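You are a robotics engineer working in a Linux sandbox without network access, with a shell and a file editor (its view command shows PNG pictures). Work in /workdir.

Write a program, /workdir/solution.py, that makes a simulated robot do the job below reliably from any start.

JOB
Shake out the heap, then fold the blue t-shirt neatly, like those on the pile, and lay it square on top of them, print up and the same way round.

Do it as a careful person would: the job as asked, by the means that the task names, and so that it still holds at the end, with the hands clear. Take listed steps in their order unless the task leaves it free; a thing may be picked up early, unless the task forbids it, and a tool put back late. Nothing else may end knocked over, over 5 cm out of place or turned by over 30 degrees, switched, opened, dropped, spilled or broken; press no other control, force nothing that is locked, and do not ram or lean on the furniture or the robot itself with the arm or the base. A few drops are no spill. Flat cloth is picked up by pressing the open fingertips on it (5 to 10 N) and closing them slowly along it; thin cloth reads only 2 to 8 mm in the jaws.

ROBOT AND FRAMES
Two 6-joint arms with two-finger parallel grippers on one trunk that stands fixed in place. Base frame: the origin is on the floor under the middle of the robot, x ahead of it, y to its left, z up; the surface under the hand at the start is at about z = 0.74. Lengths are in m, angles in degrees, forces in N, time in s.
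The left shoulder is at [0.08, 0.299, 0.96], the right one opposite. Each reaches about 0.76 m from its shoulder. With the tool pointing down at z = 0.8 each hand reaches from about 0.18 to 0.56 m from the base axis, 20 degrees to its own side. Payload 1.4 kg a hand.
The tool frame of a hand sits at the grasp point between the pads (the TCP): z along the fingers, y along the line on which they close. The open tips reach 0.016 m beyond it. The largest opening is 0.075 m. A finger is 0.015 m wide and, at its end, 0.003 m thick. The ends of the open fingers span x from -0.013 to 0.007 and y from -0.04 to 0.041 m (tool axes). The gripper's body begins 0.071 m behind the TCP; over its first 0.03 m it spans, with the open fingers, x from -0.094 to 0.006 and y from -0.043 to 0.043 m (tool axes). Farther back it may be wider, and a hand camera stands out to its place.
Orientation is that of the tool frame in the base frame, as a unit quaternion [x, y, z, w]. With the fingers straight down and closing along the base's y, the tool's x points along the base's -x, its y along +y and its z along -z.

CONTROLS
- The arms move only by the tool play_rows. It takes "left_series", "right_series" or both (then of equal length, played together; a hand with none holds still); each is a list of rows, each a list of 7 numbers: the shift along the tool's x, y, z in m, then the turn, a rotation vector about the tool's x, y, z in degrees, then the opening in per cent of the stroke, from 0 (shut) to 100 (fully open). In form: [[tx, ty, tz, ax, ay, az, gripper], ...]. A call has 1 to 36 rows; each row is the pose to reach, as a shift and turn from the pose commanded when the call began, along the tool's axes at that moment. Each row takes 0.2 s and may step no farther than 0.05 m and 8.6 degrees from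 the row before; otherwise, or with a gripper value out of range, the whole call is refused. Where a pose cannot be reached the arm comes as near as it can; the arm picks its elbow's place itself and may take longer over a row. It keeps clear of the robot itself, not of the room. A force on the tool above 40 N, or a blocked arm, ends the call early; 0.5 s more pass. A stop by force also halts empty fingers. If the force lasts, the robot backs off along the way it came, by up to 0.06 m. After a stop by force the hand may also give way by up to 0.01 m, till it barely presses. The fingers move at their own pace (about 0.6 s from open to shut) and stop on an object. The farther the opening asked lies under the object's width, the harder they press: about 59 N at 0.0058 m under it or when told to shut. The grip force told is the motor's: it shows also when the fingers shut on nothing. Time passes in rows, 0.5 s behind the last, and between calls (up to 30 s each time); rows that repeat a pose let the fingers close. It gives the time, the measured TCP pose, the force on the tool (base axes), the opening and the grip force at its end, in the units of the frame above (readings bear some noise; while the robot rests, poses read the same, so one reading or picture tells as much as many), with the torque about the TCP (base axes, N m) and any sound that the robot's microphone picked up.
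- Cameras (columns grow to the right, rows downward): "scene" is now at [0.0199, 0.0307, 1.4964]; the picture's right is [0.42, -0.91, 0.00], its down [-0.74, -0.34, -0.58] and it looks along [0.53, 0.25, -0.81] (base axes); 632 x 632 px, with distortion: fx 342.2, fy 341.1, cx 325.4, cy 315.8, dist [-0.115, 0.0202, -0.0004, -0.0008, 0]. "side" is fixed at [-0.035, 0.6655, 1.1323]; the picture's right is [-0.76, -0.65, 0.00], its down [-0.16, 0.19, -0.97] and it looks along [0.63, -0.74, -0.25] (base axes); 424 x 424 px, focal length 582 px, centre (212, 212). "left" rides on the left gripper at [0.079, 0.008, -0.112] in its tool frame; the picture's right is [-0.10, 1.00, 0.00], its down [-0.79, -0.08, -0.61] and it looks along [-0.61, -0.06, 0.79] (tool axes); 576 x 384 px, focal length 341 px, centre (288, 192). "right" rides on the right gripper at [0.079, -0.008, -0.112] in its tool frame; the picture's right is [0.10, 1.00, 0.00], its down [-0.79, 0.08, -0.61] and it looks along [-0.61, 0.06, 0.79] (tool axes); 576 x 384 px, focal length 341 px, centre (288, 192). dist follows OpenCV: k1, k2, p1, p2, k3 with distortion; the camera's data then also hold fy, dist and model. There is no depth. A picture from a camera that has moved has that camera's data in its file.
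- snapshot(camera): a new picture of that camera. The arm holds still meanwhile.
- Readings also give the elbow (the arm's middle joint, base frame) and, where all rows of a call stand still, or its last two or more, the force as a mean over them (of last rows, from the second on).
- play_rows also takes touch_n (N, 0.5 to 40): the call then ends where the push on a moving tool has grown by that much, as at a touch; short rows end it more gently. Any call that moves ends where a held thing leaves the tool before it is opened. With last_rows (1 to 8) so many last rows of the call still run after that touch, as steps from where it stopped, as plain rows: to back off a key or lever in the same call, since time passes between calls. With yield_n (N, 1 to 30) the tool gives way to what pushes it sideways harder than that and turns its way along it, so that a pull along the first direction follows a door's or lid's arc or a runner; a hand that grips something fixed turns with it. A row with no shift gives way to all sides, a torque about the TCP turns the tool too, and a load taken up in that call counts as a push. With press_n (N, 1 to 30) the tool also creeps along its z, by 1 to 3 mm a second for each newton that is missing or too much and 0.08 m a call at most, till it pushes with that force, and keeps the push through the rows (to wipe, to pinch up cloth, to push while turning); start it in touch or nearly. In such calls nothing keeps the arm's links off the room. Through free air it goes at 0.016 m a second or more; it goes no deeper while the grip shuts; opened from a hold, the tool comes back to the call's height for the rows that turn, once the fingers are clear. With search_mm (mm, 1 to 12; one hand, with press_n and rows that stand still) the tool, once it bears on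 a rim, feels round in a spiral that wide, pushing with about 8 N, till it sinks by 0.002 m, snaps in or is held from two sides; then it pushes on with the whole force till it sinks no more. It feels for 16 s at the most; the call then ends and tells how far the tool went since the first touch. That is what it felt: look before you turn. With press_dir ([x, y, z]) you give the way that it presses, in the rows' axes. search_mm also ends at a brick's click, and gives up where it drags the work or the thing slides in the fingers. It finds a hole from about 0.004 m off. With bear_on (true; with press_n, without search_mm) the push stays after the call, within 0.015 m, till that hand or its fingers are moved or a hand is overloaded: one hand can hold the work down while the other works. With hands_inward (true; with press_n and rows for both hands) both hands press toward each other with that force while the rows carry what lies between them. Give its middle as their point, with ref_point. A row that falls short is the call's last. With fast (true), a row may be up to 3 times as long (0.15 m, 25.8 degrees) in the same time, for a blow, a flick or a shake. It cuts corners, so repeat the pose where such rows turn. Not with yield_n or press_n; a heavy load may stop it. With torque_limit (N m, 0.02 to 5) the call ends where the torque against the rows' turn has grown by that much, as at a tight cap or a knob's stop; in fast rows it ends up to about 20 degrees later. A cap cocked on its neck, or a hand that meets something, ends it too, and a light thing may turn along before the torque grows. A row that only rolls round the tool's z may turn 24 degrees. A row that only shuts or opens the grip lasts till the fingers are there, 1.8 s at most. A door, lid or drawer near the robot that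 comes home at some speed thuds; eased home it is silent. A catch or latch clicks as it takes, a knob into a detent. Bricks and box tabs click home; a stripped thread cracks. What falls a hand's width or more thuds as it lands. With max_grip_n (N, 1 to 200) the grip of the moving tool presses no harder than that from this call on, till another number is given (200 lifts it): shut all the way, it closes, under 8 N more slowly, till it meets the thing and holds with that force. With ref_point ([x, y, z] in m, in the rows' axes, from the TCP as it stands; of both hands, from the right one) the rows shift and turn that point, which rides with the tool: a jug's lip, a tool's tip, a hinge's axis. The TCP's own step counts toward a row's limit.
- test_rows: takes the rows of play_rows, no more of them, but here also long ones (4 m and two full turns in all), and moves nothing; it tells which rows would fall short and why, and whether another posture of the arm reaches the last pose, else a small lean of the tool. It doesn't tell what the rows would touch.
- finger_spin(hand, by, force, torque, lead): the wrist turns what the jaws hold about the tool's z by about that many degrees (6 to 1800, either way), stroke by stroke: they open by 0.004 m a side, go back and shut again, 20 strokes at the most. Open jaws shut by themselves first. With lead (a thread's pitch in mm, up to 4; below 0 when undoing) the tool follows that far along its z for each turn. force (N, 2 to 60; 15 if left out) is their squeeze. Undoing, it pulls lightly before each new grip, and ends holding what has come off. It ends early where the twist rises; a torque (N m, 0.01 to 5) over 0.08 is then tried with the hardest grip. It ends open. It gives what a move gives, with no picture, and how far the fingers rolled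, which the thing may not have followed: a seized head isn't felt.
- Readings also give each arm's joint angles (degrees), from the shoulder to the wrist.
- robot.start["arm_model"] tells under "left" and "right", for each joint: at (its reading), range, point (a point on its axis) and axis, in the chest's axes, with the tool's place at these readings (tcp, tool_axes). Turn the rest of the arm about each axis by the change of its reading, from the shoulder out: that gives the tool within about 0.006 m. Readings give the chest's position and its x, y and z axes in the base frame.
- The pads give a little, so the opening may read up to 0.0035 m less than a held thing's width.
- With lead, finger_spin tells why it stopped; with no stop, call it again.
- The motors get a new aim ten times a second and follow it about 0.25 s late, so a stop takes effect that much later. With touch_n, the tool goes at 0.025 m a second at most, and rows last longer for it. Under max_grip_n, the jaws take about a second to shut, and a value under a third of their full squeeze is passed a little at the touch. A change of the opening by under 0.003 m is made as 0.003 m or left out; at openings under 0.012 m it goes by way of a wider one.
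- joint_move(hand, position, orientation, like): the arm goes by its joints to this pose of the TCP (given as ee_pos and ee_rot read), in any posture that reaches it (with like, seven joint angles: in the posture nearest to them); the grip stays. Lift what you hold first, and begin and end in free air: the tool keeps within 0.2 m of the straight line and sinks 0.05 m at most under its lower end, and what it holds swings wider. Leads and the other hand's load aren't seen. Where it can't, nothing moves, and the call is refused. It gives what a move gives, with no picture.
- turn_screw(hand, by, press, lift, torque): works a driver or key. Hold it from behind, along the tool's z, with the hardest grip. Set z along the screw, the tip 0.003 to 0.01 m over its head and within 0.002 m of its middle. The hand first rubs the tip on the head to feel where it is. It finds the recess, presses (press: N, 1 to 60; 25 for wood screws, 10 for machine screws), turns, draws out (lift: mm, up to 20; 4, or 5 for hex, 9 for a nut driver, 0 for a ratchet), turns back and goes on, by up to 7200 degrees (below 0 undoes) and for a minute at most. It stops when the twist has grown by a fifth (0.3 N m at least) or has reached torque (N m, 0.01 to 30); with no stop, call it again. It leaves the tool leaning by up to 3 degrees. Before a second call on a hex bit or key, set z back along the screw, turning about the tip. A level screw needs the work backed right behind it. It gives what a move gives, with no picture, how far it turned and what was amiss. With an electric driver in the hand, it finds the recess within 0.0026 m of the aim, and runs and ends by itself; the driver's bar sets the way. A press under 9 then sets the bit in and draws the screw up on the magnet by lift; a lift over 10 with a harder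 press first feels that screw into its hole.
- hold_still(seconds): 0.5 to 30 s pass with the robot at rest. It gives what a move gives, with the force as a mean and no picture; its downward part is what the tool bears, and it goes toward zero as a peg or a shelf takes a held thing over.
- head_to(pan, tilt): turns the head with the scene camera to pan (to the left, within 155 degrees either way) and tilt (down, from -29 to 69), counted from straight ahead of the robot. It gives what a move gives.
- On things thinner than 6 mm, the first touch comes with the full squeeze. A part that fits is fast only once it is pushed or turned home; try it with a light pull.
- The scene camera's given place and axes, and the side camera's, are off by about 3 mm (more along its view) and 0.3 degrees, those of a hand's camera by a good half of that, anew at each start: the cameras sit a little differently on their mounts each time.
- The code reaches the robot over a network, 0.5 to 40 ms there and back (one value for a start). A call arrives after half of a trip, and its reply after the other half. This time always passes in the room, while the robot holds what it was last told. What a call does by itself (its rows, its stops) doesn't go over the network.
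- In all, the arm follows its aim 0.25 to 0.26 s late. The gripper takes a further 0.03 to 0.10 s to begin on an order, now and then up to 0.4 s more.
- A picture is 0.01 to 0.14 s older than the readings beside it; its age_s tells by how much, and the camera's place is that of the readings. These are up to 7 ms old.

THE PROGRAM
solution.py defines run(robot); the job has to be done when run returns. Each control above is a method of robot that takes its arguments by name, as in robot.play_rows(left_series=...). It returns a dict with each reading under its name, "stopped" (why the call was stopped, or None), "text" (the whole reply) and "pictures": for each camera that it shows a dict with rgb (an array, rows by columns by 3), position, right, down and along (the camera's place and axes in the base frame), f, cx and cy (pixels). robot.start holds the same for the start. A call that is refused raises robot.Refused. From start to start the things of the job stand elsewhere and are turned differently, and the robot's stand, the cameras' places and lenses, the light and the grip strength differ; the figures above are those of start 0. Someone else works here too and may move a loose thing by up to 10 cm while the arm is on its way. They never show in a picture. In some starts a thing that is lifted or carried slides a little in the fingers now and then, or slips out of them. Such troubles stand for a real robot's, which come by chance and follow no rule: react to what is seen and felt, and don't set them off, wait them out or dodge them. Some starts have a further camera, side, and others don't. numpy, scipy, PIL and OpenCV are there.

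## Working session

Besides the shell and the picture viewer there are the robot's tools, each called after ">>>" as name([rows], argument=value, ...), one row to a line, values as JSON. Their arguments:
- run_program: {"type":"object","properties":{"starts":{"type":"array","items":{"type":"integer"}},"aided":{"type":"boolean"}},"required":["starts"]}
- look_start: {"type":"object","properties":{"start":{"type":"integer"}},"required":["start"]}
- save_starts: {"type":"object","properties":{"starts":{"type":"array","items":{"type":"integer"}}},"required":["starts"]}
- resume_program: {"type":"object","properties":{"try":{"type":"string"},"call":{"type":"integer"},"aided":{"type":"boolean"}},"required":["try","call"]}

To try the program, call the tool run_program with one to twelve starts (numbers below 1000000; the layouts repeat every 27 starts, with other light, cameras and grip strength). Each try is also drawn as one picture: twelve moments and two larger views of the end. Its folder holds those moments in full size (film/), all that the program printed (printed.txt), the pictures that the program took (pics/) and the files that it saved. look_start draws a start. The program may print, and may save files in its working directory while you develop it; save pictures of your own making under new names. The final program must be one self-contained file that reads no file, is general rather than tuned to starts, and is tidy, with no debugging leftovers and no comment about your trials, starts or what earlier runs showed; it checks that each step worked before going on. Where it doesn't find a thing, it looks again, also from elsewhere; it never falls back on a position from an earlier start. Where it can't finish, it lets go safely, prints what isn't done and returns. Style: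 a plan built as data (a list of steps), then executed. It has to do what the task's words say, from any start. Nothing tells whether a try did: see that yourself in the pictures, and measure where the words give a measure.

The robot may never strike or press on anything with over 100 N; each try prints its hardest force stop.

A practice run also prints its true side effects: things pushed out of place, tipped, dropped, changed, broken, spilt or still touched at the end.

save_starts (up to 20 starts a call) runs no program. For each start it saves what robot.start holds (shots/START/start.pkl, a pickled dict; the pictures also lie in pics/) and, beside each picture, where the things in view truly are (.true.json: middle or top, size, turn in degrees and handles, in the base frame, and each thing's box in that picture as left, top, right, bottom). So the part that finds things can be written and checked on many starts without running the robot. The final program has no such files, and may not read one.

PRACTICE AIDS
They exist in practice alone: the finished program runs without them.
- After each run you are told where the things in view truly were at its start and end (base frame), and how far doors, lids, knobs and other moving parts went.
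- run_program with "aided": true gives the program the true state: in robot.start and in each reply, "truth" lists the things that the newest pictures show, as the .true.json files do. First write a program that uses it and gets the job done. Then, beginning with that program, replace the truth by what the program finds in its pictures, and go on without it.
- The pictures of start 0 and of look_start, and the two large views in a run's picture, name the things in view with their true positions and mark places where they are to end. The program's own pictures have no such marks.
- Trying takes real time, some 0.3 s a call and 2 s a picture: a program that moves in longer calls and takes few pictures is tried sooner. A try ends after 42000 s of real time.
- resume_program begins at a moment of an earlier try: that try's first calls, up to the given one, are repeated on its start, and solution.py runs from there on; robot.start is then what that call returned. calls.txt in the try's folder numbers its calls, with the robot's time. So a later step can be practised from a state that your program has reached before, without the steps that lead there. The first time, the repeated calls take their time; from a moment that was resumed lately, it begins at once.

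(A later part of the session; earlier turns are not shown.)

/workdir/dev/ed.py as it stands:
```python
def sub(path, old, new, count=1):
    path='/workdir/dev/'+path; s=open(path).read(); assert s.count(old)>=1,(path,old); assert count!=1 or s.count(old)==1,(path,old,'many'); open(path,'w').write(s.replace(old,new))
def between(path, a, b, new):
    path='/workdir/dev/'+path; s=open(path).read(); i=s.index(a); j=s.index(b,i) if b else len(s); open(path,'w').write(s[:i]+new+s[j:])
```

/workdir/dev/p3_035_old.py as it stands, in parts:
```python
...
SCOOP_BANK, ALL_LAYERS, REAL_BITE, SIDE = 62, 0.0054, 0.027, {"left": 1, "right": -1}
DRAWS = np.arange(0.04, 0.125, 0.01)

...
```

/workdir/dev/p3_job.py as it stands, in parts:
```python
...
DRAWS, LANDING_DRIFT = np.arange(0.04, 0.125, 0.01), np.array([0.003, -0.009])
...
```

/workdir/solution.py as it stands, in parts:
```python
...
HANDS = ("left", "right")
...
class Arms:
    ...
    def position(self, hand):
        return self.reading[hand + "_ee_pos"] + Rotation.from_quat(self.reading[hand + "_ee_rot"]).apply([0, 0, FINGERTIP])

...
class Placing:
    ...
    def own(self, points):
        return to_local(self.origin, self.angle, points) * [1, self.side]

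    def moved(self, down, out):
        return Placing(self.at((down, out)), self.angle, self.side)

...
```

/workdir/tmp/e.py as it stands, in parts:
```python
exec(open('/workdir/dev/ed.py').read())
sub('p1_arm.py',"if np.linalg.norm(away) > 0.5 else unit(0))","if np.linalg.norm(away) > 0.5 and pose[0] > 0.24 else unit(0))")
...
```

```bash
cd /workdir && sed -n 1,400p dev/p3_job.py
```

```text
# ---------------------------------------------------------------- the job

PARK = {"left": np.array([0.17, 0.55, 0.965, 60, 5, 0]), "right": np.array([0.17, -0.55, 0.965, -60, 5, 0])}
STRIP_WIDTH, PACKET_HEADING, SHOULDER_REACH = 0.21, -6, 0.615
# Rows of the swing that lays the shirt out: place along the shirt, height, and share of the hands' turn.
FLING = [(0.34, 0.54, 0), (0.22, 0.53, 0), (0.1, 0.53, 0), (0.1, 0.515, 0), (0.1, 0.43, 0.03), (0.165, 0.33, 0.16), (0.24, 0.26, 0.3),
         (0.3, 0.2, 0.44), (0.35, 0.145, 0.58), (0.39, 0.095, 0.72), (0.42, 0.055, 0.85), (0.44, 0.028, 0.95), (0.452, 0.012, 1)]
# Waypoints for turning the shirt over by a held line: way still to go, height, and bank of the hands.
TURN_OVER = [(0.44, 0.43, 15), (0.36, 0.35, 15), (0.15, 0.165, 15), (0.06, 0.08, 15), (0.0, 0.012, 15)]
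TURN_FOLDED = [(0.4, 0.385, 15), (0.3, 0.29, 15), (0.15, 0.165, 15), (0.06, 0.08, 15), (0.0, 0.012, 15)]
SIDE = {"left": 1, "right": -1}
SCOOP_BANK, SCOOP_SKEW = 62, 40
DRAWS, LANDING_DRIFT = np.arange(0.04, 0.125, 0.01), np.array([0.003, -0.009])


def at_height(pose, z):
    return np.array([*pose[:2], z, *pose[3:]])


def arm_swing(hand, point):
    return Rotation.from_euler("z", heading(point[:2] - SHOULDER[hand][:2]), degrees=True)


def along_crease(points, angle, height, bank):
    """Poses of hands that face each other and hold a ridge that runs along a heading."""
    return {hand: np.array([*points[hand], TABLE + np.broadcast_to(height, 2)[k], angle + 180 * k, 5, bank * (1 - 2 * k)]) for k, hand in enumerate(HANDS)}


def lying(hand, point, z, angle, bank=SCOOP_BANK):
    """A pose with the fingers pointing along a heading, one above the other."""
    return np.array([*point, z, angle + 90 * SIDE[hand], 0, -bank * SIDE[hand]])


def within_reach(hand, point, reach):
    away = point - SHOULDER[hand][:2]
    return point - max(0, np.linalg.norm(away) - reach) * unit(heading(away))


def roomiest(table, side, angles, on_table, in_reach, nearest=0.24):
    """The placing that best keeps some points on the free table top and others within a hand's reach."""
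    x, y, angle = (a.ravel() for a in np.meshgrid(np.arange(0.22, 0.6, 0.008), np.arange(-0.24, 0.56, 0.008), angles))
    cos, sin = np.cos(np.radians(angle)), np.sin(np.radians(angle))

    def placed(point):
        return np.stack([x + point[0] * cos - side * point[1] * sin, y + point[0] * sin + side * point[1] * cos], axis=-1)

    margins = [table.free.depth(placed(point)) for point in on_table]
    for hand, point, reach in in_reach:
        margins += [reach - np.linalg.norm(placed(point) - SHOULDER[hand][:2], axis=1), placed(point)[:, 0] - nearest]
    best = int(np.argmin(np.exp(-np.array(margins).clip(-0.3) / 0.012).sum(axis=0)))
    log("  station", x[best], y[best], angle[best], np.array(margins)[:, best])  # DEV
    return Placing((x[best], y[best]), angle[best], side)


class Job:
    def __init__(self, robot):
        self.robot, self.arms = robot, Arms(robot)
        self.table = self.spreading = self.flat = self.face_down = self.strip = None
        self.view = self.shirt = self.hem_toward = self.bare_pile = self.sun_due = None
        self.shaken, self.layings, self.draws, self.scoops = False, 0, 0, 0
        self.let_go_at, self.errors_seen = [], {hand: [np.zeros(6)] for hand in HANDS}

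    # ------------------------------------------------------------ looking

    def picture(self, tag="", camera="scene"):
        reply = self.robot.snapshot(camera=camera)
        log_look(reply, tag)  # DEV
        return reply["pictures"][camera]

    def park(self):
        arms = self.arms
        hands = [hand for hand in HANDS if distance(arms.pose[hand][:3], PARK[hand][:3]) > 0.02]
        if hands:
            arms.play({hand: [(arms.shifted(hand, up=max(0, 0.88 - arms.pose[hand][2])), None), (PARK[hand], 50)]
                       for hand in hands}, speed=0.55)
        for hand in sorted(arms.unsure):
            arms.anchor(hand)

    def lay_out(self, table):
        """Chooses where to spread the shirt and where to fold it."""
        self.table, self.arms.pile = table, table.pile
        self.spreading = roomiest(
            table, -1, np.arange(70, 135, 3.0),
            [(0, -0.02), (0.54, -0.02), (-0.02, 0.2), (0.57, 0.2), (0.06, 0.39), (0.47, 0.39), (0.6, 0.14)],
            [("right", (0, 0), PINCH_REACH), ("left", (0.54, 0), PINCH_REACH), ("left", (0.14, 0.33), PINCH_REACH),
             ("left", (0.42, 0.33), PINCH_REACH), ("right", (0.1, 0.27), PINCH_REACH), ("right", (0, 0.4), 0.78)])
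        self.flat = roomiest(
            table, 1, np.arange(-110, -55, 2.0),
            [(0.04, -0.152), (0.14, -0.18), (LENGTH + 0.015, -HALF_WIDTH), (LENGTH + 0.015, 0), (LENGTH, HALF_WIDTH), CUFF_TOP, CUFF_LOW],
            [("left", (0.44, 0.14), 0.685), ("right", (0.04, -0.12), 0.72), ("right", (0.46, -0.12), 0.5), ("right", (0.48, 0.19), 0.73)])
        self.strip = roomiest(
            table, 1, np.arange(-100, -40, 2.0),
            [(0, -0.11), (LENGTH - 0.01, 0.17), (LENGTH - 0.01, 0.08), (LENGTH - 0.01, 0), (LENGTH - 0.01, -0.1), (0.13, -0.16)],
            [("right", (0.035, -0.08), 0.66), ("right", (0.45, 0.16), 0.69), ("left", (0.36, 0.075), 0.61), ("left", (0.14, -0.195), 0.6)])
        cuffs = [self.strip.at((0.13, out - 0.272)) for out in DRAWS]
        cramped = sum(cuff[0] < 0.23 or table.top_depth(cuff) < 0.015 for cuff in cuffs[:-1])
        hem_room = table.free.depth(self.strip.at((LENGTH + 0.015, DRAWS[cramped] + CREASE)))
        self.face_down = self.strip.moved(np.clip(hem_room, -0.035, 0), DRAWS[cramped])
        log("  pile", table.pile)  # DEV

    def look(self):
        """Takes the hands out of the way and looks for the shirt, and whether the pile is where it was."""
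        self.park()
        self.view, self.shirt = self.picture(), None
        pile = self.table.find_pile(self.view) if self.sun_due is None else None
        if pile and distance(pile[0], self.table.pile[0]) > 0.015:
            self.lay_out(Table(self.view))
        elif pile:
            self.table.pile = pile
        shirt = self.table.shirt(self.view, TABLE)
        if shirt and shirt.area > 0.068:
            self.shirt = self.table.shirt(self.view, TABLE + 0.0007 / shirt.area)
        elif shirt and (self.sun_due is None or shirt.area > 0.03):
            self.shirt = self.table.shirt(self.view, TABLE + THICKNESS, THICKNESS) or shirt

    # ------------------------------------------------------------ holding cloth

    def spot(self, hand, target):
        """The place nearest to a target where a hand can pinch the shirt."""
        shirt = self.shirt
        inside = np.clip(shirt.depth(target) - CELL, 0.006, 0.016) if shirt.depth(target) > 0.008 else 0.016
        points = shirt.points[(shirt.field[shirt.mask] > inside) & (self.table.top_depth(shirt.points) > 0.016)]
        out_of_reach = (np.linalg.norm(points - SHOULDER[hand][:2], axis=1) > PINCH_REACH + 0.01) | (points[:, 0] < 0.21)
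        return points[np.argmin(np.linalg.norm(points - target, axis=1) + out_of_reach)]

    def grips(self, points, leans=None, errors=None, level=TABLE, turn=0):
        """Poses in which the hands can pinch at these points, or None."""
        wishes = {}
        for hand, point in points.items():
            away = point - SHOULDER[hand][:2]
            far, press = max(0.0, np.linalg.norm(away) - 0.42), np.interp(np.linalg.norm(away), (0.16, 0.3, 0.42, 0.72), (0.005, 0.012, 0.012, 0.03))
            wishes[hand] = facing(hand, point - (0.004 + 0.2 * far**2) * unit(heading(away)), level - press)
            if leans:
                wishes[hand][3:5] = leans[hand]
            x, y, z = errors[hand] if errors else self.expected_error(hand, point)[:3]
            wishes[hand][:4] -= [x, y, max(0.6 * z, -0.005), math.copysign(turn, wishes[hand][3] - heading(away) + SIDE[hand])]
        poses, gap = self.arms.resolved(wishes)
        log("  grips", points, poses, round(gap, 3))  # DEV
        in_reach = all(distance(poses[hand][:2], wishes[hand][:2]) < 0.02 for hand in poses)
        return poses if in_reach and gap > 0.015 and min(map(self.table.top_depth, points.values())) > 0.012 else None

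    def sight(self, poses, z=0.79):
        """Holds the hands over these poses; returns how far their cameras show them to be from their readings."""
        if poses is None:
            raise Trouble("the cloth is out of reach")
        self.arms.play({hand: [(at_height(poses[hand], z + up), 50) for up in (0.06, 0.02, 0)] + [(None, None)] for hand in poses}, speed=0.5)
        return {hand: self.sighted_error(hand, self.shirt.marks) for hand in poses}

    def expected_error(self, hand, point):
        """Shift and turn by which a hand's reading is likely to be off over a point, from the errors seen so far."""
        return arm_swing(hand, point).apply(np.median(self.errors_seen[hand], axis=0).reshape(2, 3)).ravel()

    def sighted_error(self, hand, marks):
        tip = self.arms.position(hand)
        error = reading_error(self.picture("sight", hand), tip, marks, self.expected_error(hand, tip))
        self.errors_seen[hand].append(arm_swing(hand, tip).inv().apply(error.reshape(2, 3)).ravel())
        return error[:3]

    def pinch(self, points, leans=None, errors=None, level=TABLE, two_layers=()):
        """Presses the open fingertips on the cloth and closes them along it; a hand that catches too little tries farther in."""
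        arms, middle = self.arms, self.shirt.points.mean(axis=0)
        for attempt in range(3):
            poses = self.grips(points, leans, errors, level, turn=attempt * (12 if leans else 35))
            if poses is None:
                raise Trouble("the cloth is out of reach")
            if any(arms.pose[hand][2] > level + 0.06 for hand in poses):
                arms.play({hand: [(at_height(pose, level + up), 50) for up in (0.11, 0.07)] for hand, pose in poses.items()}, speed=0.5)
            elif attempt:
                arms.play({hand: [(at_height(arms.pose[hand], level + 0.04), 50)] for hand in poses})
            arms.play({hand: [(at_height(pose, max(level + up, pose[2] - 0.005 * attempt)), 50 + 15 * attempt) for up in (0.05, 0.03, 0.01, -0.003, -0.1)]
                       + [(None, None), (None, 0)] for hand, pose in poses.items()})
            points = {hand: point + 0.014 * unit(heading(middle - point)) for hand, point in points.items()
                      if not arms.holds(hand) or hand in two_layers and arms.width(hand) < TWO_LAYERS}
            if not points:
                return
            log("  MISS", list(points))  # DEV
            for hand in points: self.picture("missed", hand)  # DEV
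        raise Trouble("the fingers catch no cloth")

    def pinch_exactly(self, points, leans=None, two_layers=()):
        errors = self.sight(self.grips(points, leans))
        self.pinch(points, leans, errors, two_layers=two_layers)
        for hand in points: self.picture("pinched", hand)  # DEV
        return errors

    def scoop(self, edges, inward, skew, bite, thickness):
        """Slides each hand's lower finger inward under a point of an edge, pointing askew to its way, and grips all layers.

        Returns the height at which each hand feels the table.
        """
        def play(rows, speed=0.225):
            arms.play({hand: [(lying(hand, edges[hand] + way * unit(inward[hand]) - errors[hand][:2], level[hand] + height, inward[hand] + skew * SIDE[hand]), opening)
                              for way, height, opening in rows] for hand in edges}, speed)

        arms, errors = self.arms, {hand: self.expected_error(hand, edges[hand])[:3] for hand in edges}
        level = {hand: TABLE - errors[hand][2] for hand in edges}
        play([(-0.016, 0.12, 60)], speed=0.5)
        play([(-0.016, height, 60) for height in (0.065, 0.048, 0.036, 0.028, 0.022, 0.018)])
        self.touch_down(list(edges))
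        level = {hand: arms.position(hand)[2] - 0.023 for hand in edges}
        try:
            play([(share * bite, 0.008, 60) for share in (-0.1, 0.15, 0.4, 0.65, 0.9, 0.9)]
                 + [(bite, height, opening) for height, opening in ((0.008, 50), (0.006, 30), (0.002, 10), (-0.002, 0), (-0.002, 0))])
            if min(map(arms.width, edges)) < thickness:
                self.picture("scooped")  # DEV
                raise Trouble("the fingers do not catch all layers")
        except Trouble:
            for hand in edges:
                self.slip_out(hand, inward[hand] + 180, 0.004)
            raise
        return level

    def touch_down(self, hands):
        """Lowers each hand step by step till it sinks no more."""
        arms = self.arms
        for _ in range(5):
            heights = {hand: arms.position(hand)[2] for hand in hands}
            arms.play({hand: [(arms.shifted(hand, up=-0.007), None)] for hand in hands})
            hands = [hand for hand in hands if arms.position(hand)[2] < heights[hand] - 0.003]
            if not hands:
                return

    def lift_off(self, hand, rise):
        """Raises a hand step by step till it is read that much higher."""
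        arms = self.arms
        goal = arms.position(hand)[2] + rise
        for _ in range(6):
            z = max(goal, arms.pose[hand][2] + goal - arms.position(hand)[2] + 0.002)
            arms.play({hand: [(at_height(arms.pose[hand], z), None)]})
            if arms.position(hand)[2] > goal - 0.003:
                return

    def slip_out(self, hand, angle, rise):
        """Raises the fingers that scooped an edge, opens them and draws them out along a heading."""
        self.lift_off(hand, rise)
        way = (0, 0), (0, 0), (0.005, 0.002), (0.025, 0.005), (0.055, 0.012), (0.07, 0.055)
        self.arms.play({hand: [(self.arms.shifted(hand, out * unit(angle), up), 30) for out, up in way]})

    def check_hold(self, hands):
        for hand in hands:
            if not self.arms.holds(hand):
                raise Trouble(f"the {hand} hand has lost the cloth")

    def release(self, hands, press=0.0):
        """Opens the fingers, smoothing the pinched cloth out if they press on it, and draws them off it."""
        arms = self.arms
        self.let_go_at = [arms.position(hand)[:2] for hand in hands]
        arms.play({hand: [(arms.shifted(hand, up=-press), None), (None, 50), (arms.shifted(hand, back=0.025), None),
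                          (arms.shifted(hand, up=0.025, back=0.045), None)] for hand in hands})

    def brush_off(self, angle, way):
        """Opens the fingers at the end of a fold and goes on along a heading, so that the edge falls that way."""
        arms = self.arms
        arms.play({hand: [(None, 40)] + [(arms.shifted(hand, ahead * unit(angle), up), None) for ahead, up in way] for hand in HANDS})

    def comb(self, frame, length, error):
        """Passes the open left hand just above the folded cloth, along a frame up to its origin, so that a raised edge falls flat."""
        def over(along, height):
            return np.array([*frame.at((along, 0)), TABLE + height, frame.angle, 30, 0]) - [*error, 0, 0, 0]

        arms = self.arms
        arms.play({"right": [(arms.shifted("right", up=0.07), None), (PARK["right"], 50)]}, speed=0.55)
        arms.play({"left": [(over(along, height), 90) for along, height in ((-length / 2, 0.09), (-length, 0.08), (-length, 0.034))]})
        height = 0.027 + arms.pose["left"][2] - arms.position("left")[2]
        arms.play({"left": [(over(along, height + up), None) for along, up in ((0.01 - length, 0), (0, 0), (0.004, 0.06))]}, speed=0.15)

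    def shake(self, hands):
        arms = self.arms
        arms.play({hand: [(arms.shifted(hand, up=-0.09), None), (arms.pose[hand], None)] * 2 + [(None, None)] for hand in hands}, speed=0.65)
        self.check_hold(hands)

    def carry(self, stages, speed):
        self.arms.play({hand: [(stage[hand], None) for stage in stages] for hand in stages[0]}, speed=speed)

    def catch_up(self, down=0.0):
        """Moves the hands on by what they trail their commands along the table, then lowers them."""
        arms = self.arms
        lag = {hand: (arms.pose[hand][:2] - arms.position(hand)[:2]).clip(-0.02, 0.02) for hand in HANDS}
        self.carry([{hand: arms.pose[hand] + [*lag[hand], -drop, 0, 0, 0] for hand in HANDS} for drop in sorted({0, down})], speed=0.1)

    def lay_line(self):
        """Lifts the shirt with the left hand, shakes it and lays it down at full length, the held point to the right."""
        def over(along, z, tilt):
            return {"left": facing("left", self.spreading.at((along, 0.14)), z, tilt)}

        lift = max(0.0, 0.87 - self.arms.pose["left"][2])
        self.carry([{"left": self.arms.shifted("left", up=lift)}, over(0.46, 1.36, 80)], speed=0.5)
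        self.shake(["left"])
        self.carry([over(0.58, 1.33, 80), over(0.01, 0.765, 10)], speed=0.33)
        self.release(["left"])
        self.hem_toward, self.layings = None, 0

    def lay_across(self, ends):
        """Lifts the shirt by two ends, pulls it taut, shakes it and draws it over the table toward the robot."""
        def across(out=0.22, z=1.2, tilt=70):
            start = max(0.0, (0.5 - span) / 2)
            return {hand: facing(hand, self.spreading.at((along, out)), z, tilt) for hand, along in zip(HANDS, (start + span, start))}

        arms = self.arms
        self.pinch(ends)
        span = min(0.5, distance(*map(arms.position, HANDS)) - 0.01)
        self.carry([{hand: arms.shifted(hand, up=0.1) for hand in HANDS}, across()], speed=0.4)
        for _ in range(4):
            self.check_hold(HANDS)
            slack = slack_between(self.picture("held"), *map(arms.position, HANDS))
            log("  span %.3f slack %.3f" % (span, slack))  # DEV
            if slack < 0.002 or span >= 0.56:
                break
            span = min(0.56, span + float(np.clip(slack, 0.01, 0.12)))
            self.carry([across()], speed=0.225)
            if slack < 0.02:
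                break
        self.shake(HANDS)
        hang = TABLE + (0.35 if span > 0.45 else 0.43)
        self.carry([across(0.44, hang + 0.06, 80), across(0.43, hang - 0.02, 75), across(0.0, TABLE + 0.145, 35), across(0.0, 0.752, 8)], speed=0.3)
        self.release(HANDS)
        self.hem_toward = self.spreading.angle - 90

    def lay_by_hem(self, corners):
        """Lifts the shirt by its hem, shakes it, swings it out and draws it flat over the folding place."""
        def place(down, height, tilt=8, towards=self.flat.angle, yaws=None):
            return {hand: facing(hand, to_base(self.flat.at((down, 0)), towards, (0, side * span / 2)), TABLE + height, tilt,
                                 yaws and yaws[hand]) for hand, side in zip(HANDS, (1, -1))}

        def swung(down, height, share):
            return {hand: np.append(pose[:3], (first[hand] + share * (last[hand] - first[hand]))[3:])
                    for hand, pose in place(down, height).items()}

        arms = self.arms
        self.layings += 1
        self.pinch_exactly(corners)
        across = arms.position("left") - arms.position("right")
        span, towards = np.linalg.norm(across), wrap(heading(across) - 90)
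        untwisted = {hand: arms.pose[hand][3] + self.flat.angle - towards for hand in HANDS}
        first, last = arms.resolved(place(*FLING[2][:2], 80))[0], arms.resolved(place(*FLING[-1][:2], yaws=untwisted))[0]
        turning = np.linspace(towards, self.flat.angle, 2 + int(abs(towards - self.flat.angle) / 30))[:-1]
        self.carry([{hand: arms.shifted(hand, up=0.1) for hand in HANDS}] + [place(0.3, 0.54, 70, angle) for angle in turning]
                   + [swung(*FLING[0])], speed=0.4)
        self.shake(HANDS)
        self.carry([swung(*row) for row in FLING[1:]], speed=0.7)
        self.check_hold(HANDS)
        self.release(HANDS, press=0.018)
        self.hem_toward = self.flat.angle

    def turn_over(self, shoulder, hem, line, path, two_layers=()):
        """Lifts the flat shirt along a line from its near shoulder to its hem and lays it down with that line on the far side."""
        def place(frame, out, height, bank):
            return along_crease({"left": frame.at((0.03, out)), "right": frame.at((0.03 + span, out))}, frame.angle, height, bank)

        arms, angle = self.arms, heading(hem - shoulder)
        self.pinch_exactly({"left": self.spot("left", shoulder), "right": self.spot("right", hem)}, {"left": (angle, 5), "right": (angle + 180, 5)}, two_layers)
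        shoulder, hem = (arms.position(hand)[:2] for hand in HANDS)
        span, angle = distance(shoulder, hem) + 0.02, heading(hem - shoulder)
        stages = [place(line, -way, height, bank) for way, height, bank in path]
        self.carry([place(Placing(shoulder - 0.034 * unit(angle), angle), 0.01, 0.1, 10), stages[0]], speed=0.3)
        self.check_hold(HANDS)
        self.picture("draping")  # DEV
        self.carry(stages[1:], speed=0.2)
        self.check_hold(HANDS)
        self.release(HANDS, press=0.008)
        self.hem_toward = self.flat.angle

    # ------------------------------------------------------------ choosing where to hold

    def reachable(self, tips):
        points = {hand: self.spot(hand, tip) for hand, tip in tips.items()}
        return points if all(distance(tips[hand], points[hand]) < 0.025 for hand in tips) and self.grips(points) else None

    def hem_grips(self):
        """Points in the corners of the hem, or None."""
        shirt = self.shirt
        if self.hem_toward is None or shirt.area < 0.08:
            return None
        misfit, body = BODY.fit(shirt, self.hem_toward)
        log("  body misfit %.4f area %.3f" % (misfit, shirt.area), body.at((LENGTH, 0)), body.angle)  # DEV
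        tips = {hand: shirt.tip_near(body.at((LENGTH, SIDE[hand] * HALF_WIDTH))) for hand in HANDS}
        return self.reachable(tips) if misfit < 0.0052 else None

    def cuff_grips(self):
        """Points at the ends of the two sleeves, when one shows at the far end and the other was just let go; or None."""
        cuff = self.hem_toward == self.spreading.angle - 90 and self.shirt.far_cuff(self.hem_toward)
        if not cuff:
            return None
        ends = (self.let_go_at[0], cuff[0]) if cuff[1] > 0 else (cuff[0], self.let_go_at[1])
        points = self.reachable({hand: self.shirt.tip_near(end + 0.2 * (end - np.mean(ends, axis=0))) for hand, end in zip(HANDS, ends)})
        return points if points and distance(*points.values()) > 0.3 else None

    def loose_end(self):
        """Where to take the shirt next: the end that hung lowest, if that is in reach."""
        turns = (-90, 0, 90) if self.hem_toward == self.spreading.angle - 90 else (0, -90, 90) if self.hem_toward is None else (60, -60)
        points = next(filter(None, (self.reachable({"left": self.shirt.tip_toward(self.spreading.angle + turn)}) for turn in turns)), None)
        return points["left"] if points else self.spot("left", self.spreading.at((0.35, 0.15)))

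    def shoulders(self, strip):
        """Points in the upper corners of the strip."""
        return {hand: self.shirt.inside_top(strip, strip.own(point)[1], 0.016) for hand, point in self.shirt.inside_edges(strip, 0.04, 0.022).items()}

    def follow(self, template, guess):
```

```bash
cd /workdir && sed -n 400,760p dev/p3_job.py; cat dev/seen_now.py dev/d_resume.py dev/d_tail.py; cat dev/build.sh dev/keep.sh
```

```text
    def follow(self, template, guess):
        """Where a part of the shirt's outline has got to, seen past the arms that hold it."""
        shirt = self.table.shirt(self.picture("drawn"), TABLE + 0.007, behind_arms=True)
        if shirt is None:
            raise Trouble("the shirt is not in sight")
        return template.follow(shirt, guess)[1]

    # ------------------------------------------------------------ checks: each returns what the next step needs, or nothing

    def sees_things(self):
        return self.table and (self.shirt or self.sun_due is not None)

    def lies_beside_pile(self):
        return self.shirt and self.sun_due is None and self.grips({"left": self.spot("left", SHOULDER["left"][:2])})

    def is_shaken(self):
        return self.shaken and self.lies_beside_pile()

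    def shows_hem(self):
        return (not self.layings or self.layings < 5 and self.shirt.area > 0.132) and self.hem_grips()

    def lies_flat(self):
        if self.shirt.sun is None and 0 < self.layings < 6 and self.shirt.area > 0.143:
            return NEAR_PART.fit(self.shirt, self.flat.angle)[1]
        return self.lies_on_back()

    def lies_on_back(self):
        shirt = self.shirt
        if not self.layings or shirt.sun_area < 0.005 or shirt.area < 0.11:
            return None
        misfit, body = NEAR_PART.fit(shirt, self.flat.angle)
        collar = shirt.collar(body)
        log("  flat misfit %.4f area %.3f sun %.4f" % (misfit, shirt.area, shirt.sun_area), body.origin, body.angle, body.own(shirt.sun))  # DEV
        if collar is None or misfit > 0.007 or distance(body.own(shirt.sun), SUN) > 0.03 or distance(collar, shirt.sun) < 0.135:
            return None
        shoulder = Placing(shirt.sun, heading(shirt.sun - collar)).at((0.028 - SUN[0], -0.005 - CREASE))
        log("  shoulder depth %.3f" % shirt.depth(shoulder))  # DEV
        return (shoulder, body.at((LENGTH, -0.02 - CREASE))) if shirt.depth(shoulder) > -0.012 else None

    def has_one_side_in(self):
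        shirt = self.shirt
        if shirt.sun is not None or not 0.12 < shirt.area < 0.155:
            return None
        misfit, body = ONE_SIDE.fit(shirt, self.face_down.angle)
        collar = shirt.collar(body)
        log("  one side misfit %.4f area %.3f" % (misfit, shirt.area), body.origin, body.angle, collar is not None and body.own(collar))  # DEV
        return body if misfit < 0.0056 and collar is not None and abs(body.own(collar)[1]) < 0.023 else None

    def is_strip(self):
        shirt = self.shirt
        middle, angle, size = shirt.box(self.strip.angle)
        strip = Placing(middle, angle).moved(-size[0] / 2, 0)
        collar = shirt.collar(strip)
        log("  strip", strip.origin, angle, size, "fill %.2f" % (shirt.area / size.prod()), collar is not None and strip.own(collar))  # DEV
        neat = np.all(np.abs(size - (LENGTH, STRIP_WIDTH)) < (0.025, 0.02)) and shirt.area > 0.88 * size.prod()
        return (strip, size[0]) if neat and shirt.sun is None and (collar is None or abs(strip.own(collar)[1]) < 0.028) else None

    def strip_is_near(self):
        found = self.is_strip()
        return found if found and distance(self.shoulders(found[0])["right"], SHOULDER["right"][:2]) < SHOULDER_REACH + 0.025 + 0.02 * self.draws else None

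    def is_packet(self):
        shirt = self.shirt
        if shirt.sun_area < 0.0042:
            return None
        middle, angle, size = shirt.box(heading(shirt.points.mean(axis=0) - shirt.sun))
        packet = Placing(middle, angle)
        sticking_out = (np.abs(packet.own(shirt.outline)) - size / 2).max()
        log("  packet", middle, angle, size, "fill %.2f out %.3f" % (shirt.area / size.prod(), sticking_out), packet.own(shirt.sun))  # DEV
        neat = np.all(np.abs(size - FOLDED) < 0.024) and shirt.area > 0.86 * size.prod() and sticking_out < 0.018
        return (packet, size) if neat and abs(packet.own(shirt.sun)[1]) < 0.025 else None

    def packet_points_away(self):
        found = self.is_packet()
        return found if found and abs(found[0].angle - PACKET_HEADING) < 20 else None

    def lies_on_pile(self):
        stack = self.sun_due is not None and not self.shirt and self.table.stack(self.view)
        if not stack or not 0.0045 < stack.sun_area < 0.008:
            return False
        added = stack.outline[self.bare_pile.depth(stack.outline) < -0.006] if self.bare_pile else stack.outline
        overhang = (np.abs(to_local(*self.table.pile, added)) - FOLDED / 2).max(initial=0)
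        log("  stack overhang %.3f sun %.4f" % (overhang, stack.sun_area), to_local(self.sun_due, self.table.pile[1], stack.sun))  # DEV
        return True  # DEV
        return overhang < 0.027 and np.abs(to_local(self.sun_due, self.table.pile[1], stack.sun)).max() < 0.022

    # ------------------------------------------------------------ steps

    def survey(self, _):
        """Turns the head till it sees table, pile and shirt."""
        self.park()
        for pan, tilt in ((3, 55), (15, 50), (-15, 52), (0, 45), (0, 65)):
            self.robot.head_to(pan=pan, tilt=tilt)
            view = self.picture("survey")
            try:
                self.lay_out(Table(view))
            except Trouble:
                continue
            if self.table.shirt(view, TABLE):
                return
        raise Trouble("the pile and the shirt are not both in sight")

    def fetch(self, _):
        """Lifts the shirt with the right hand, off the pile if it lies there, and puts it down in front of the robot."""
        if self.shirt:
            self.pinch({"right": self.spot("right", self.shirt.points.mean(axis=0))})
        else:
            self.shirt, pile = self.table.stack(self.view), Placing(*self.table.pile)
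            middle = pile.at(pile.own(self.shirt.points.mean(axis=0)).clip(-0.04, 0.04))
            self.pinch({"right": within_reach("right", middle, 0.62)}, level=PILE_TOP + 0.002)
        self.carry([{"right": self.arms.shifted("right", up=0.2)}]
                   + [{"right": facing("right", self.spreading.at((along, 0.12)), z, tilt)} for along, z, tilt in ((0.1, 1.3, 80), (0.3, 1.25, 80), (0.3, 0.79, 10))], speed=0.3)
        self.check_hold(["right"])
        self.release(["right"])
        self.sun_due, self.shaken = None, False

    def shake_out(self, _):
        """Lifts the heap by its near edge, shakes it and lays it down in a line."""
        shirt = self.shirt
        self.pinch({"left": self.spot("left", shirt.tip_toward(heading(SHOULDER["left"][:2] / 2 - shirt.points.mean(axis=0))))})
        self.lay_line()
        self.shaken = True

    def spread(self, _):
        """Lays the shirt out by its cuffs, or else by two ends that lie far apart."""
        ends = self.cuff_grips()
        if not ends:
            self.pinch({"left": self.loose_end()})
            self.lay_line()
            LOG["tag"] = "line"  # DEV
            self.look()
            if not self.shirt:
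                raise Trouble("the shirt is not in sight")
            ends = {hand: self.spot(hand, self.shirt.tip_toward(self.spreading.angle + turn)) for hand, turn in zip(HANDS, (0, 180))}
        if distance(*ends.values()) > 0.3:
            self.lay_across(ends)

    def turn_on_back(self, body):
        self.layings += 1
        self.turn_over(*body.at([(0.065, -0.185), (LENGTH, -0.15)]), self.flat.moved(0, 0.2), TURN_OVER)

    def fold_far_side(self, crease):
        """Lifts the shirt along a crease, so that the side beyond it falls behind, and lays it on its face."""
        self.turn_over(*crease, self.face_down.moved(0, CREASE), TURN_FOLDED, two_layers=["right"])
        self.hem_toward, self.layings, self.draws, self.scoops = None, 0, 0, 0

    def fold_near_side(self, body):
        """Takes the near cuff and hem corner, draws the shirt closer by them and turns that side over onto the back."""
        def stage(frame, own, height, bank):
            return along_crease({hand: frame.at(own[k]) - errors[hand][:2] for k, hand in enumerate(HANDS)}, frame.angle, height, bank)

        arms, shirt = self.arms, self.shirt
        points = {"left": self.spot("left", shirt.tip_toward(body.angle - 100)),
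                  "right": self.spot("right", shirt.tip_near(body.at((LENGTH + 0.01, -HALF_WIDTH - 0.01))))}
        own = np.array([body.own(points[hand]) for hand in HANDS])
        log("  own", own.ravel())  # DEV
        own[1, 0] = max(own[1, 0], LENGTH - 0.018)
        errors = self.pinch_exactly(points, {"left": (body.angle, 5), "right": (body.angle + 180, 5)})
        goal = self.strip.moved(self.strip.own(body.origin)[0] / 2, max(0, 0.225 - self.strip.at(own[0])[0]))
        self.carry([{hand: at_height(arms.pose[hand], TABLE + 0.014) for hand in HANDS}, stage(goal, own, 0.018, -10),
                    stage(goal, own, (0.1, 0.018), -10), stage(goal, own + [[0, 0.02], [0, 0]], (0.09, 0.018), -10)], speed=0.15)
        far_edge = [body.own(shirt.inside_edges(body, along, 0.002)["left"])[1] for along in (0.1, 0.41)]
        body = self.follow(shirt.template(body, (-1, -0.04)), goal.moved(0, -0.015))
        first = np.array([body.own((arms.position(hand) + errors[hand])[:2]) for hand in HANDS])
        flat = np.array([[first[0, 0], own[0, 1]], first[1]])
        last = flat * [1, -1] + np.outer(np.subtract(far_edge, STRIP_WIDTH), [0, 2]) + [[0.012, -0.002], [0.0, 0.004]]
        last[1, 1] = max(last[1, 1], first[1, 1] + 0.08)  # a narrower flap springs back
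        log("  drawn", body.origin, body.angle, first.ravel(), last.ravel())  # DEV
        self.carry([stage(body, (first + last) / 2 + cos * (first - last) / 2, 0.016 + np.array([1 if cos > 0 else sin, sin]) * (0.006 + 0.3 * (last - flat)[:, 1]), 12 * cos - 22)
                    for cos, sin in map(unit, range(30, 181, 30))], speed=0.15)
        self.catch_up()
        self.check_hold(HANDS)
        self.picture("draped")  # DEV
        self.brush_off(body.angle + 90, [(0.015, 0.012), (0.04, 0.02), (0.05, 0.06)])

    def draw_closer(self, found):
        """Swings the strip's upper end toward the robot, so that the right hand reaches its near shoulder."""
        def swung(point, turn):
            return to_base(pivot, turn, point - pivot)

        strip, length = found
        self.draws += 1
        pivot, point, shoulder = strip.at((length - 0.08, 0)), self.shirt.inside_edges(strip, 0.075, 0.01)["right"], self.shoulders(strip)["right"]
        turn = next((turn for turn in range(3, 20) if swung(point, turn)[0] < 0.26
                     or distance(swung(shoulder, turn), SHOULDER["right"][:2]) < SHOULDER_REACH), 20)
        self.pinch_exactly({"left": point}, {"left": (strip.angle + 90, 5)})
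        first = self.arms.pose["left"]
        last = first + [*(swung(point, turn + 2) - point), 0, turn, 0, 0]
        self.carry([{"left": at_height(pose, TABLE + 0.012)} for pose in (first, last, last)], speed=0.1)
        self.release(["left"], press=0.015)

    def fold_in_half(self, found):
        """Takes the shoulders, draws the strip taut by them and lays them on the corners of the hem."""
        arms, shirt, (strip, length) = self.arms, self.shirt, found
        angle, shoulders, draw = strip.angle, self.shoulders(strip), 0.05 * unit(strip.angle + 180)
        log("  shoulders", shoulders)  # DEV
        leans = {"left": (angle + 65, 25), "right": (angle + 100, 15)}
        last_errors = self.sight(self.grips(shirt.inside_edges(strip, length - 0.115, 0.03), leans))
        errors = self.pinch_exactly(shoulders, {"left": (angle + 65, 3), "right": (angle + 122, 20)})
        first = {hand: arms.pose[hand] + [*draw, 0, 0, 0, 0] for hand in HANDS}
        self.carry([{hand: at_height(poses[hand], TABLE + 0.022 - errors[hand][2]) for hand in HANDS} for poses in (arms.pose, first)], speed=0.15)
        drawn = self.follow(shirt.template(strip, (0.185, -1)), strip.moved(-0.05, 0))
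        hem = drawn.moved(length - 0.002, strip.own(sum(shirt.inside_edges(strip, length - 0.05, 0).values()) / 2)[1])
        held = {hand: (arms.position(hand) + errors[hand])[:2] for hand in HANDS}
        log("  hem", hem.origin, hem.angle, [hem.own(held[hand]) for hand in HANDS], [strip.own(shoulders[hand]) for hand in HANDS])  # DEV
        middle = (hem.own(sum(held.values()) / 2) + strip.own(sum(shoulders.values()) / 2))[1] / 2 - 0.003
        span = max(distance(*held.values()), distance(*shoulders.values())) + 0.008
        landing = {hand: hem.at((0.004 * SIDE[hand] - 0.003 - strip.own(shoulders[hand])[0], middle + SIDE[hand] * span / 2)) for hand in HANDS}
        last = {hand: np.array([*landing[hand] - last_errors[hand][:2], 0, *leans[hand], bank]) for hand, bank in zip(HANDS, (0, 30))}
        self.carry([{hand: at_height(first[hand] + share * (last[hand] - first[hand]), TABLE + height - last_errors[hand][2]) for hand in HANDS}
                    for share, height in ((0.1, 0.1), (0.3, 0.16), (0.5, 0.17), (0.7, 0.135), (0.9, 0.07), (1, 0.022))], speed=0.2)
        self.catch_up()
        self.check_hold(HANDS)
        self.picture("draped")  # DEV
        self.brush_off(hem.angle, [(0.015, 0.008), (0.055, 0.014), (0.06, 0.06)])
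        self.picture("draped")  # DEV
        self.comb(hem.moved(0.015, 0), 0.11, last_errors["left"])

    def turn_packet(self, found):
        """Draws the folded shirt round by a corner of its fold till the collar points away."""
        arms, (packet, size) = self.arms, found
        self.scoop({"left": packet.at((-size[0] / 2, size[1] / 2 - 0.04))}, {"left": packet.angle + 15}, 0, 0.028, ONE_LAYER)
        start, pivot, turn = arms.pose["left"][:2], packet.at((-0.02, -0.115)), PACKET_HEADING - packet.angle
        self.carry([{"left": lying("left", to_base(pivot, share * turn, start - pivot), TABLE + 0.02, packet.angle + 15 + share * turn, SCOOP_BANK - 42 * share)}
                    for share in np.linspace(0, 1, 5)], speed=0.15)
        self.picture("draped")  # DEV
        self.slip_out("left", PACKET_HEADING + 180, 0.004)

    def lay_on_pile(self, found):
        """Lifts the folded shirt by its sides, next to the collar, and draws it onto the pile."""
        def inward(frame, skew=SCOOP_SKEW):
            return {hand: frame.angle + (skew - 90) * SIDE[hand] for hand in HANDS}

        def stage(frame, height, laid, bank=SCOOP_BANK, lifted=1.0):
            """Poses that have the fold at a frame's origin and so high over the table, with a share of the shirt laid down."""
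            poses = {}
            for hand, (length, out) in held.items():
                point = frame.at((laid * length - (1 - laid) * 0.037, out))
                z = felt[hand] + height + 0.018 + (length - 0.003) * (1 - laid**1.4)
                poses[hand] = lying(hand, point, z, inward(frame)[hand], bank)
                if hand not in flat:  # stretched out, this hand points away from its shoulder and curls its edge inward
                    curl = max(0.0, frame.angle - heading(point - SHOULDER[hand][:2])) * laid
                    point = within_reach(hand, to_base(point, frame.angle, (-0.014 * laid, 0.04 * laid)), 0.757)
                    poses[hand] = blend(poses[hand], facing(hand, point, z + 0.03 * laid, 80 - 20 * laid) + [0, 0, 0, 12 + curl / 2, 0, -1 - curl], lifted)
            return poses

        arms, (packet, size), rise = self.arms, found, PILE_TOP - TABLE
        start, goal = packet.moved(-size[0] / 2, 0), Placing(*self.table.pile).moved(-size[0] / 2, 0)
        flat = HANDS if distance(goal.at((0.175, -0.09)), SHOULDER["right"][:2]) < 0.68 else HANDS[:1]
        again, self.scoops = min(self.scoops, 3), self.scoops + 1
        edges = self.shirt.inside_edges(start, min(0.175, 0.405 - size[0]) - 0.01 * again, 0)
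        felt = self.scoop(edges, inward(start, 0), SCOOP_SKEW, 0.04 + 0.005 * again, ALL_LAYERS - 0.0006 * again)
        self.carry([{hand: at_height(arms.shifted(hand, 0.02 * unit(start.angle + 90 * SIDE[hand])), felt[hand] + 0.016) for hand in HANDS}] * 2, speed=0.2)
        sun = start.own(self.shirt.sun)
        start = start.moved(*start.own(sun_near(self.picture("scooped"), self.shirt.sun, TABLE + THICKNESS)) - sun)
        held, aim = {hand: start.own(arms.position(hand)[:2]) for hand in HANDS}, goal.moved(*-LANDING_DRIFT)
        log("  held", held, "sun", sun, felt)  # DEV
        self.carry([stage(start, 0, laid, lifted=1 - laid) for laid in (1, 0.7, 0.4)] + [stage(start.moved(0.09, 0), rise + 0.03, 0)], speed=0.2)
        self.bare_pile, self.sun_due = self.table.stack(self.view), goal.at(sun)
        self.carry([stage(start.moved(0.09, 0).toward(aim, share), rise + 0.03, 0) for share in (0.33, 0.67, 0.9, 1, 1)], speed=0.2)
        for tolerance in (0.011, 0.015, math.inf):
            self.check_hold(HANDS)
            self.picture("hanging")  # DEV
            self.carry([stage(aim, rise + 0.012 * laid, laid, SCOOP_BANK + 12 * laid) for laid in np.linspace(0, 1, 7)], speed=0.18)
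            self.catch_up()
            self.carry([{hand: arms.shifted(hand, up=-0.025) for hand in flat}], speed=0.1)
            self.touch_down(flat)
            off = goal.own(sun_near(self.picture("placed held"), self.sun_due, PILE_TOP + THICKNESS)) - sun
            log("  off", (off * 1000).round())  # DEV
            self.side_look("placed held")  # DEV
            if np.abs(off).max() < tolerance:
                break
            self.carry([{hand: arms.shifted(hand, up=0.04) for hand in HANDS}] + [stage(aim, rise + 0.025, laid) for laid in (0.7, 0.4, 0.1)], speed=0.2)
            aim = aim.moved(*-0.8 * off.clip(-0.03, 0.03))
            self.carry([stage(aim, rise + 0.03, 0)] * 3, speed=0.2)
        if "right" not in flat:
            arms.play({"right": [(None, 70)] * 2 + [(facing("right", within_reach("right", arms.pose["right"][:2] + out * unit(goal.angle - 70), 0.775), PILE_TOP + up, 80), None)
                                                  for out, up in ((0.04, 0.11), (0.06, 0.17))]}, speed=0.15)
            self.picture("placed held")  # DEV
        for hand in reversed(flat):
            self.slip_out(hand, goal.angle + 90 * SIDE[hand], 0.012)
            self.picture("placed held")  # DEV
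        self.side_look("placed held")  # DEV

    def side_look(self, tag):  # DEV
        try: log_look(self.robot.snapshot(camera="side"), tag)  # DEV
        except self.robot.Refused: pass  # DEV

    def let_go(self):
        """Lowers whatever is held onto the table, opens the hands and takes them clear."""
        arms = self.arms
        for _ in range(4):
            try:
                empty = [hand for hand in HANDS if arms.opening[hand] < 10 and not arms.holds(hand)]
                if empty:
                    arms.play({hand: [(None, 50)] for hand in empty})
                holding = [hand for hand in HANDS if arms.holds(hand)]
                if self.spreading and any(arms.pose[hand][2] > 0.82 for hand in holding):
                    self.carry([{hand: facing(hand, self.spreading.at((0.4 if hand == "left" else 0.12, 0.1)), 0.78) for hand in holding}], speed=0.3)
                if holding:
                    self.release(holding)
                    self.hem_toward = None
                return self.park()
            except (Trouble, self.robot.Refused):
                continue


# Each step: its name, its action, the check that shows it done, and how often it may be tried.
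PLAN = [
    ("find the pile and the shirt", Job.survey, Job.sees_things, 3),
    ("bring the shirt in front of the robot", Job.fetch, Job.lies_beside_pile, 6),
    ("shake out the heap", Job.shake_out, Job.is_shaken, 8),
    ("spread the shirt", Job.spread, Job.shows_hem, 40),
    ("swing it out flat", Job.lay_by_hem, Job.lies_flat, 20),
    ("turn it on its back", Job.turn_on_back, Job.lies_on_back, 14),
    ("fold its far side in", Job.fold_far_side, Job.has_one_side_in, 12),
    ("fold its near side in", Job.fold_near_side, Job.is_strip, 10),
    ("draw it closer", Job.draw_closer, Job.strip_is_near, 12),
    ("fold it in half", Job.fold_in_half, Job.is_packet, 10),
    ("turn it round", Job.turn_packet, Job.packet_points_away, 10),
    ("lay it on the pile", Job.lay_on_pile, Job.lies_on_pile, 16),
]
ON_TABLE = range(1, len(PLAN) - 1)


def next_step(job, tried):
    """The step that follows the last one whose result is in view, and what that one's check has found."""
    def check(step):
        return (step not in ON_TABLE or job.shirt and job.sun_due is None) and PLAN[step][2](job)

    step, found = next(((step + 1, found) for step in range(tried, -1, -1) if (found := check(step))), (0, None))
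    if step == tried + 1 and step in ON_TABLE and (ahead := check(step)):
        return step + 1, ahead
    return step, found


def run(robot):
    robot = Counting(robot)  # DEV
    job, step, found, tries = Job(robot), 0, None, [0] * len(PLAN)
    LOG["job"] = job  # DEV
    while step < len(PLAN):
        name, action, _, most_tries = PLAN[step]
        if tries[step] == most_tries:
            print(f"Not done: {', '.join(name for name, *_ in PLAN[step:])}.")
            return
        tries[step] += 1
        log("STEP", name, "t", job.arms.reading["time"])  # DEV
        try:
            action(job, found)
        except (Trouble, robot.Refused) as trouble:
            print(f"Could not {name}: {trouble}.")
            log("TROUBLE", trouble)  # DEV
        job.let_go()
        LOG["tag"] = TAGS[step]  # DEV
        if job.table:
            job.look()
        if step == 0 and robot.start["time"] > 0: step = resume(job)  # DEV
        step, found = next_step(job, step)

SEEN = {'left': [[0.0159, 0.0045, 0.005, 0.0488, -0.0152, -0.082], [0.0145, -0.0014, 0.013, -0.0289, -0.0637, -0.089], [0.013, 0.0009, 0.009, -0.0105, -0.0475, -0.1623], [0.01, 0.0014, 0.005, -0.0003, -0.0367, -0.1047], [0.0117, 0.0002, 0.001, 0.0114, -0.0199, -0.1134], [0.0133, 0.0066, 0.008, 0.0042, -0.0302, -0.096]], 'right': [[0.0023, -0.0054, 0.002, -0.0071, 0.0051, 0.0105], [0.0129, -0.0015, -0.002, -0.0177, -0.0216, 0.0087], [0.0133, -0.0017, -0.001, -0.0019, -0.0092, 0.0157], [0.0172, -0.0072, -0.005, -0.0425, 0.0335, 0.007], [0.014, -0.0114, -0.007, -0.0315, 0.0487, 0.0175]]}


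def resume(job):
    LOG["limit"] = job.arms.reading["time"]; LOG["resumed"] = 1
    job.hem_toward, job.shaken, job.layings = job.flat.angle, True, 1
    for hand in HANDS: job.errors_seen[hand] += [np.array(e) for e in SEEN[hand]]
    return len(PLAN) - 2


_run = run
def inspect(job):
    LOG["fresh"] = 0
    c = job.table.pile[0]; d = unit(heading(c - SHOULDER["left"][:2]))
    job.carry([{"left": facing("left", c - 0.14 * d, z, 50)} for z in (0.95, 0.87, 0.87, 0.87)], speed=0.5)
    job.picture("inspect", "left"); job.park()
def run(robot):
    try: _run(robot); inspect(LOG["job"])
    except TimeUp: log("TIME UP")
    except Exception: log(traceback.format_exc()); print("CRASH")
    log("END", LOG["time"])
cd /workdir/dev; cat p0_head.py d_log.py p1_arm.py p2_see.py p3_job.py seen_now.py d_resume.py d_tail.py > ../solution.py
# keep.sh RUN : copies the pictures of a batch aside
for d in /workdir/runs/$1_start*; do n=$(basename $d); mkdir -p /workdir/keep/$n; cp -r $d/pics $d/looks.pkl $d/log.txt /workdir/keep/$n/; done
python3 - $1 <<'P'
import sys,shutil; sys.path.insert(0,'/workdir/dev')
from tops import *
os.makedirs('/workdir/keep/survey',exist_ok=True)
for d in rundirs(sys.argv[1]):
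    st=int(d.split('start')[-1])%27
    for l,p in looks(d):
        if l['tag']=='survey':
            shutil.copy(p,f'/workdir/keep/survey/{st}.png'); shutil.copy(p[:-3]+'json',f'/workdir/keep/survey/{st}.json')
P
```

```bash
cd /workdir && python3 - <<'E'
exec(open('/workdir/dev/ed.py').read())
sub('p3_job.py','DRAWS, LANDING_DRIFT = np.arange(0.04, 0.125, 0.01), np.array([0.003, -0.009])','DRAWS = np.arange(0.04, 0.125, 0.01)')
sub('p3_job.py','''        held, aim = {hand: start.own(arms.position(hand)[:2]) for hand in HANDS}, goal.moved(*-LANDING_DRIFT)
''','''        held = {hand: start.own(arms.position(hand)[:2]) for hand in HANDS}
        aim = goal.moved(-0.003, 0.009) if "right" in flat else goal.moved(0.004, 0.002)
''')
E
sh dev/build.sh && grep -n "LANDING_DRIFT" solution.py; python3 dev/mock2.py 0,25,22,24,26 2>&1 | tail -20; df -h /workdir | tail -1
```

```text
survey ok 2s cpu0.4 d0 a6 g35 | far ok 15s cpu0.2 d0 a29 g35 | near ok 15s cpu0.2 d0 a18 g35 | closer ok 9s cpu0.1 d0 a3 g35 | half ok 24s cpu0.3 d0 a22 g28 | turn ok 18s cpu0.1 d0 a10 g35 | pile ok 34s cpu0.3 d0 a8 g35 | LAYOUT 0 flat [0.47 0.37] -90.0 down [0.51 0.35] -78.0 strip [0.42 0.33] -78.0 pile [ 0.49 -0.31] 4
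survey ok 2s cpu0.4 d0 a8 g35 | far ok 18s cpu0.7 d30 a68 g35 | near ok 16s cpu0.4 d0 a55 g35 | closer ok 9s cpu0.1 d0 a12 g35 | half ok 24s cpu0.3 d6 a30 g35 | turn ok 18s cpu0.1 d15 a17 g35 | pile ok 40s cpu0.4 d15 a25 g35 | LAYOUT 25 flat [0.36 0.46] -72.0 down [0.43 0.45] -68.0 strip [0.36 0.38] -68.0 pile [ 0.72 -0.12] 52
Traceback (most recent call last):
  File "/workdir/dev/mock2.py", line 74, in <module>
    step('survey',lambda:job.survey(0)); g['LOG']['tag']='x'; job.look()
    ~~~~^^^^^^^^^^^^^^^^^^^^^^^^^^^^^^^
  File "/workdir/dev/mock2.py", line 66, in step
    try: f(); res='ok'
         ~^^
  File "/workdir/dev/mock2.py", line 74, in <lambda>
    step('survey',lambda:job.survey(0)); g['LOG']['tag']='x'; job.look()
                         ~~~~~~~~~~^^^
  File "/workdir/solution.py", line 1154, in survey
    if self.table.shirt(view, TABLE):
       ^^^^^^^^^^^^^^^^
AttributeError: 'Fake' object has no attribute 'shirt'
/dev/vda        252G  5.7G   76G   7% /
```

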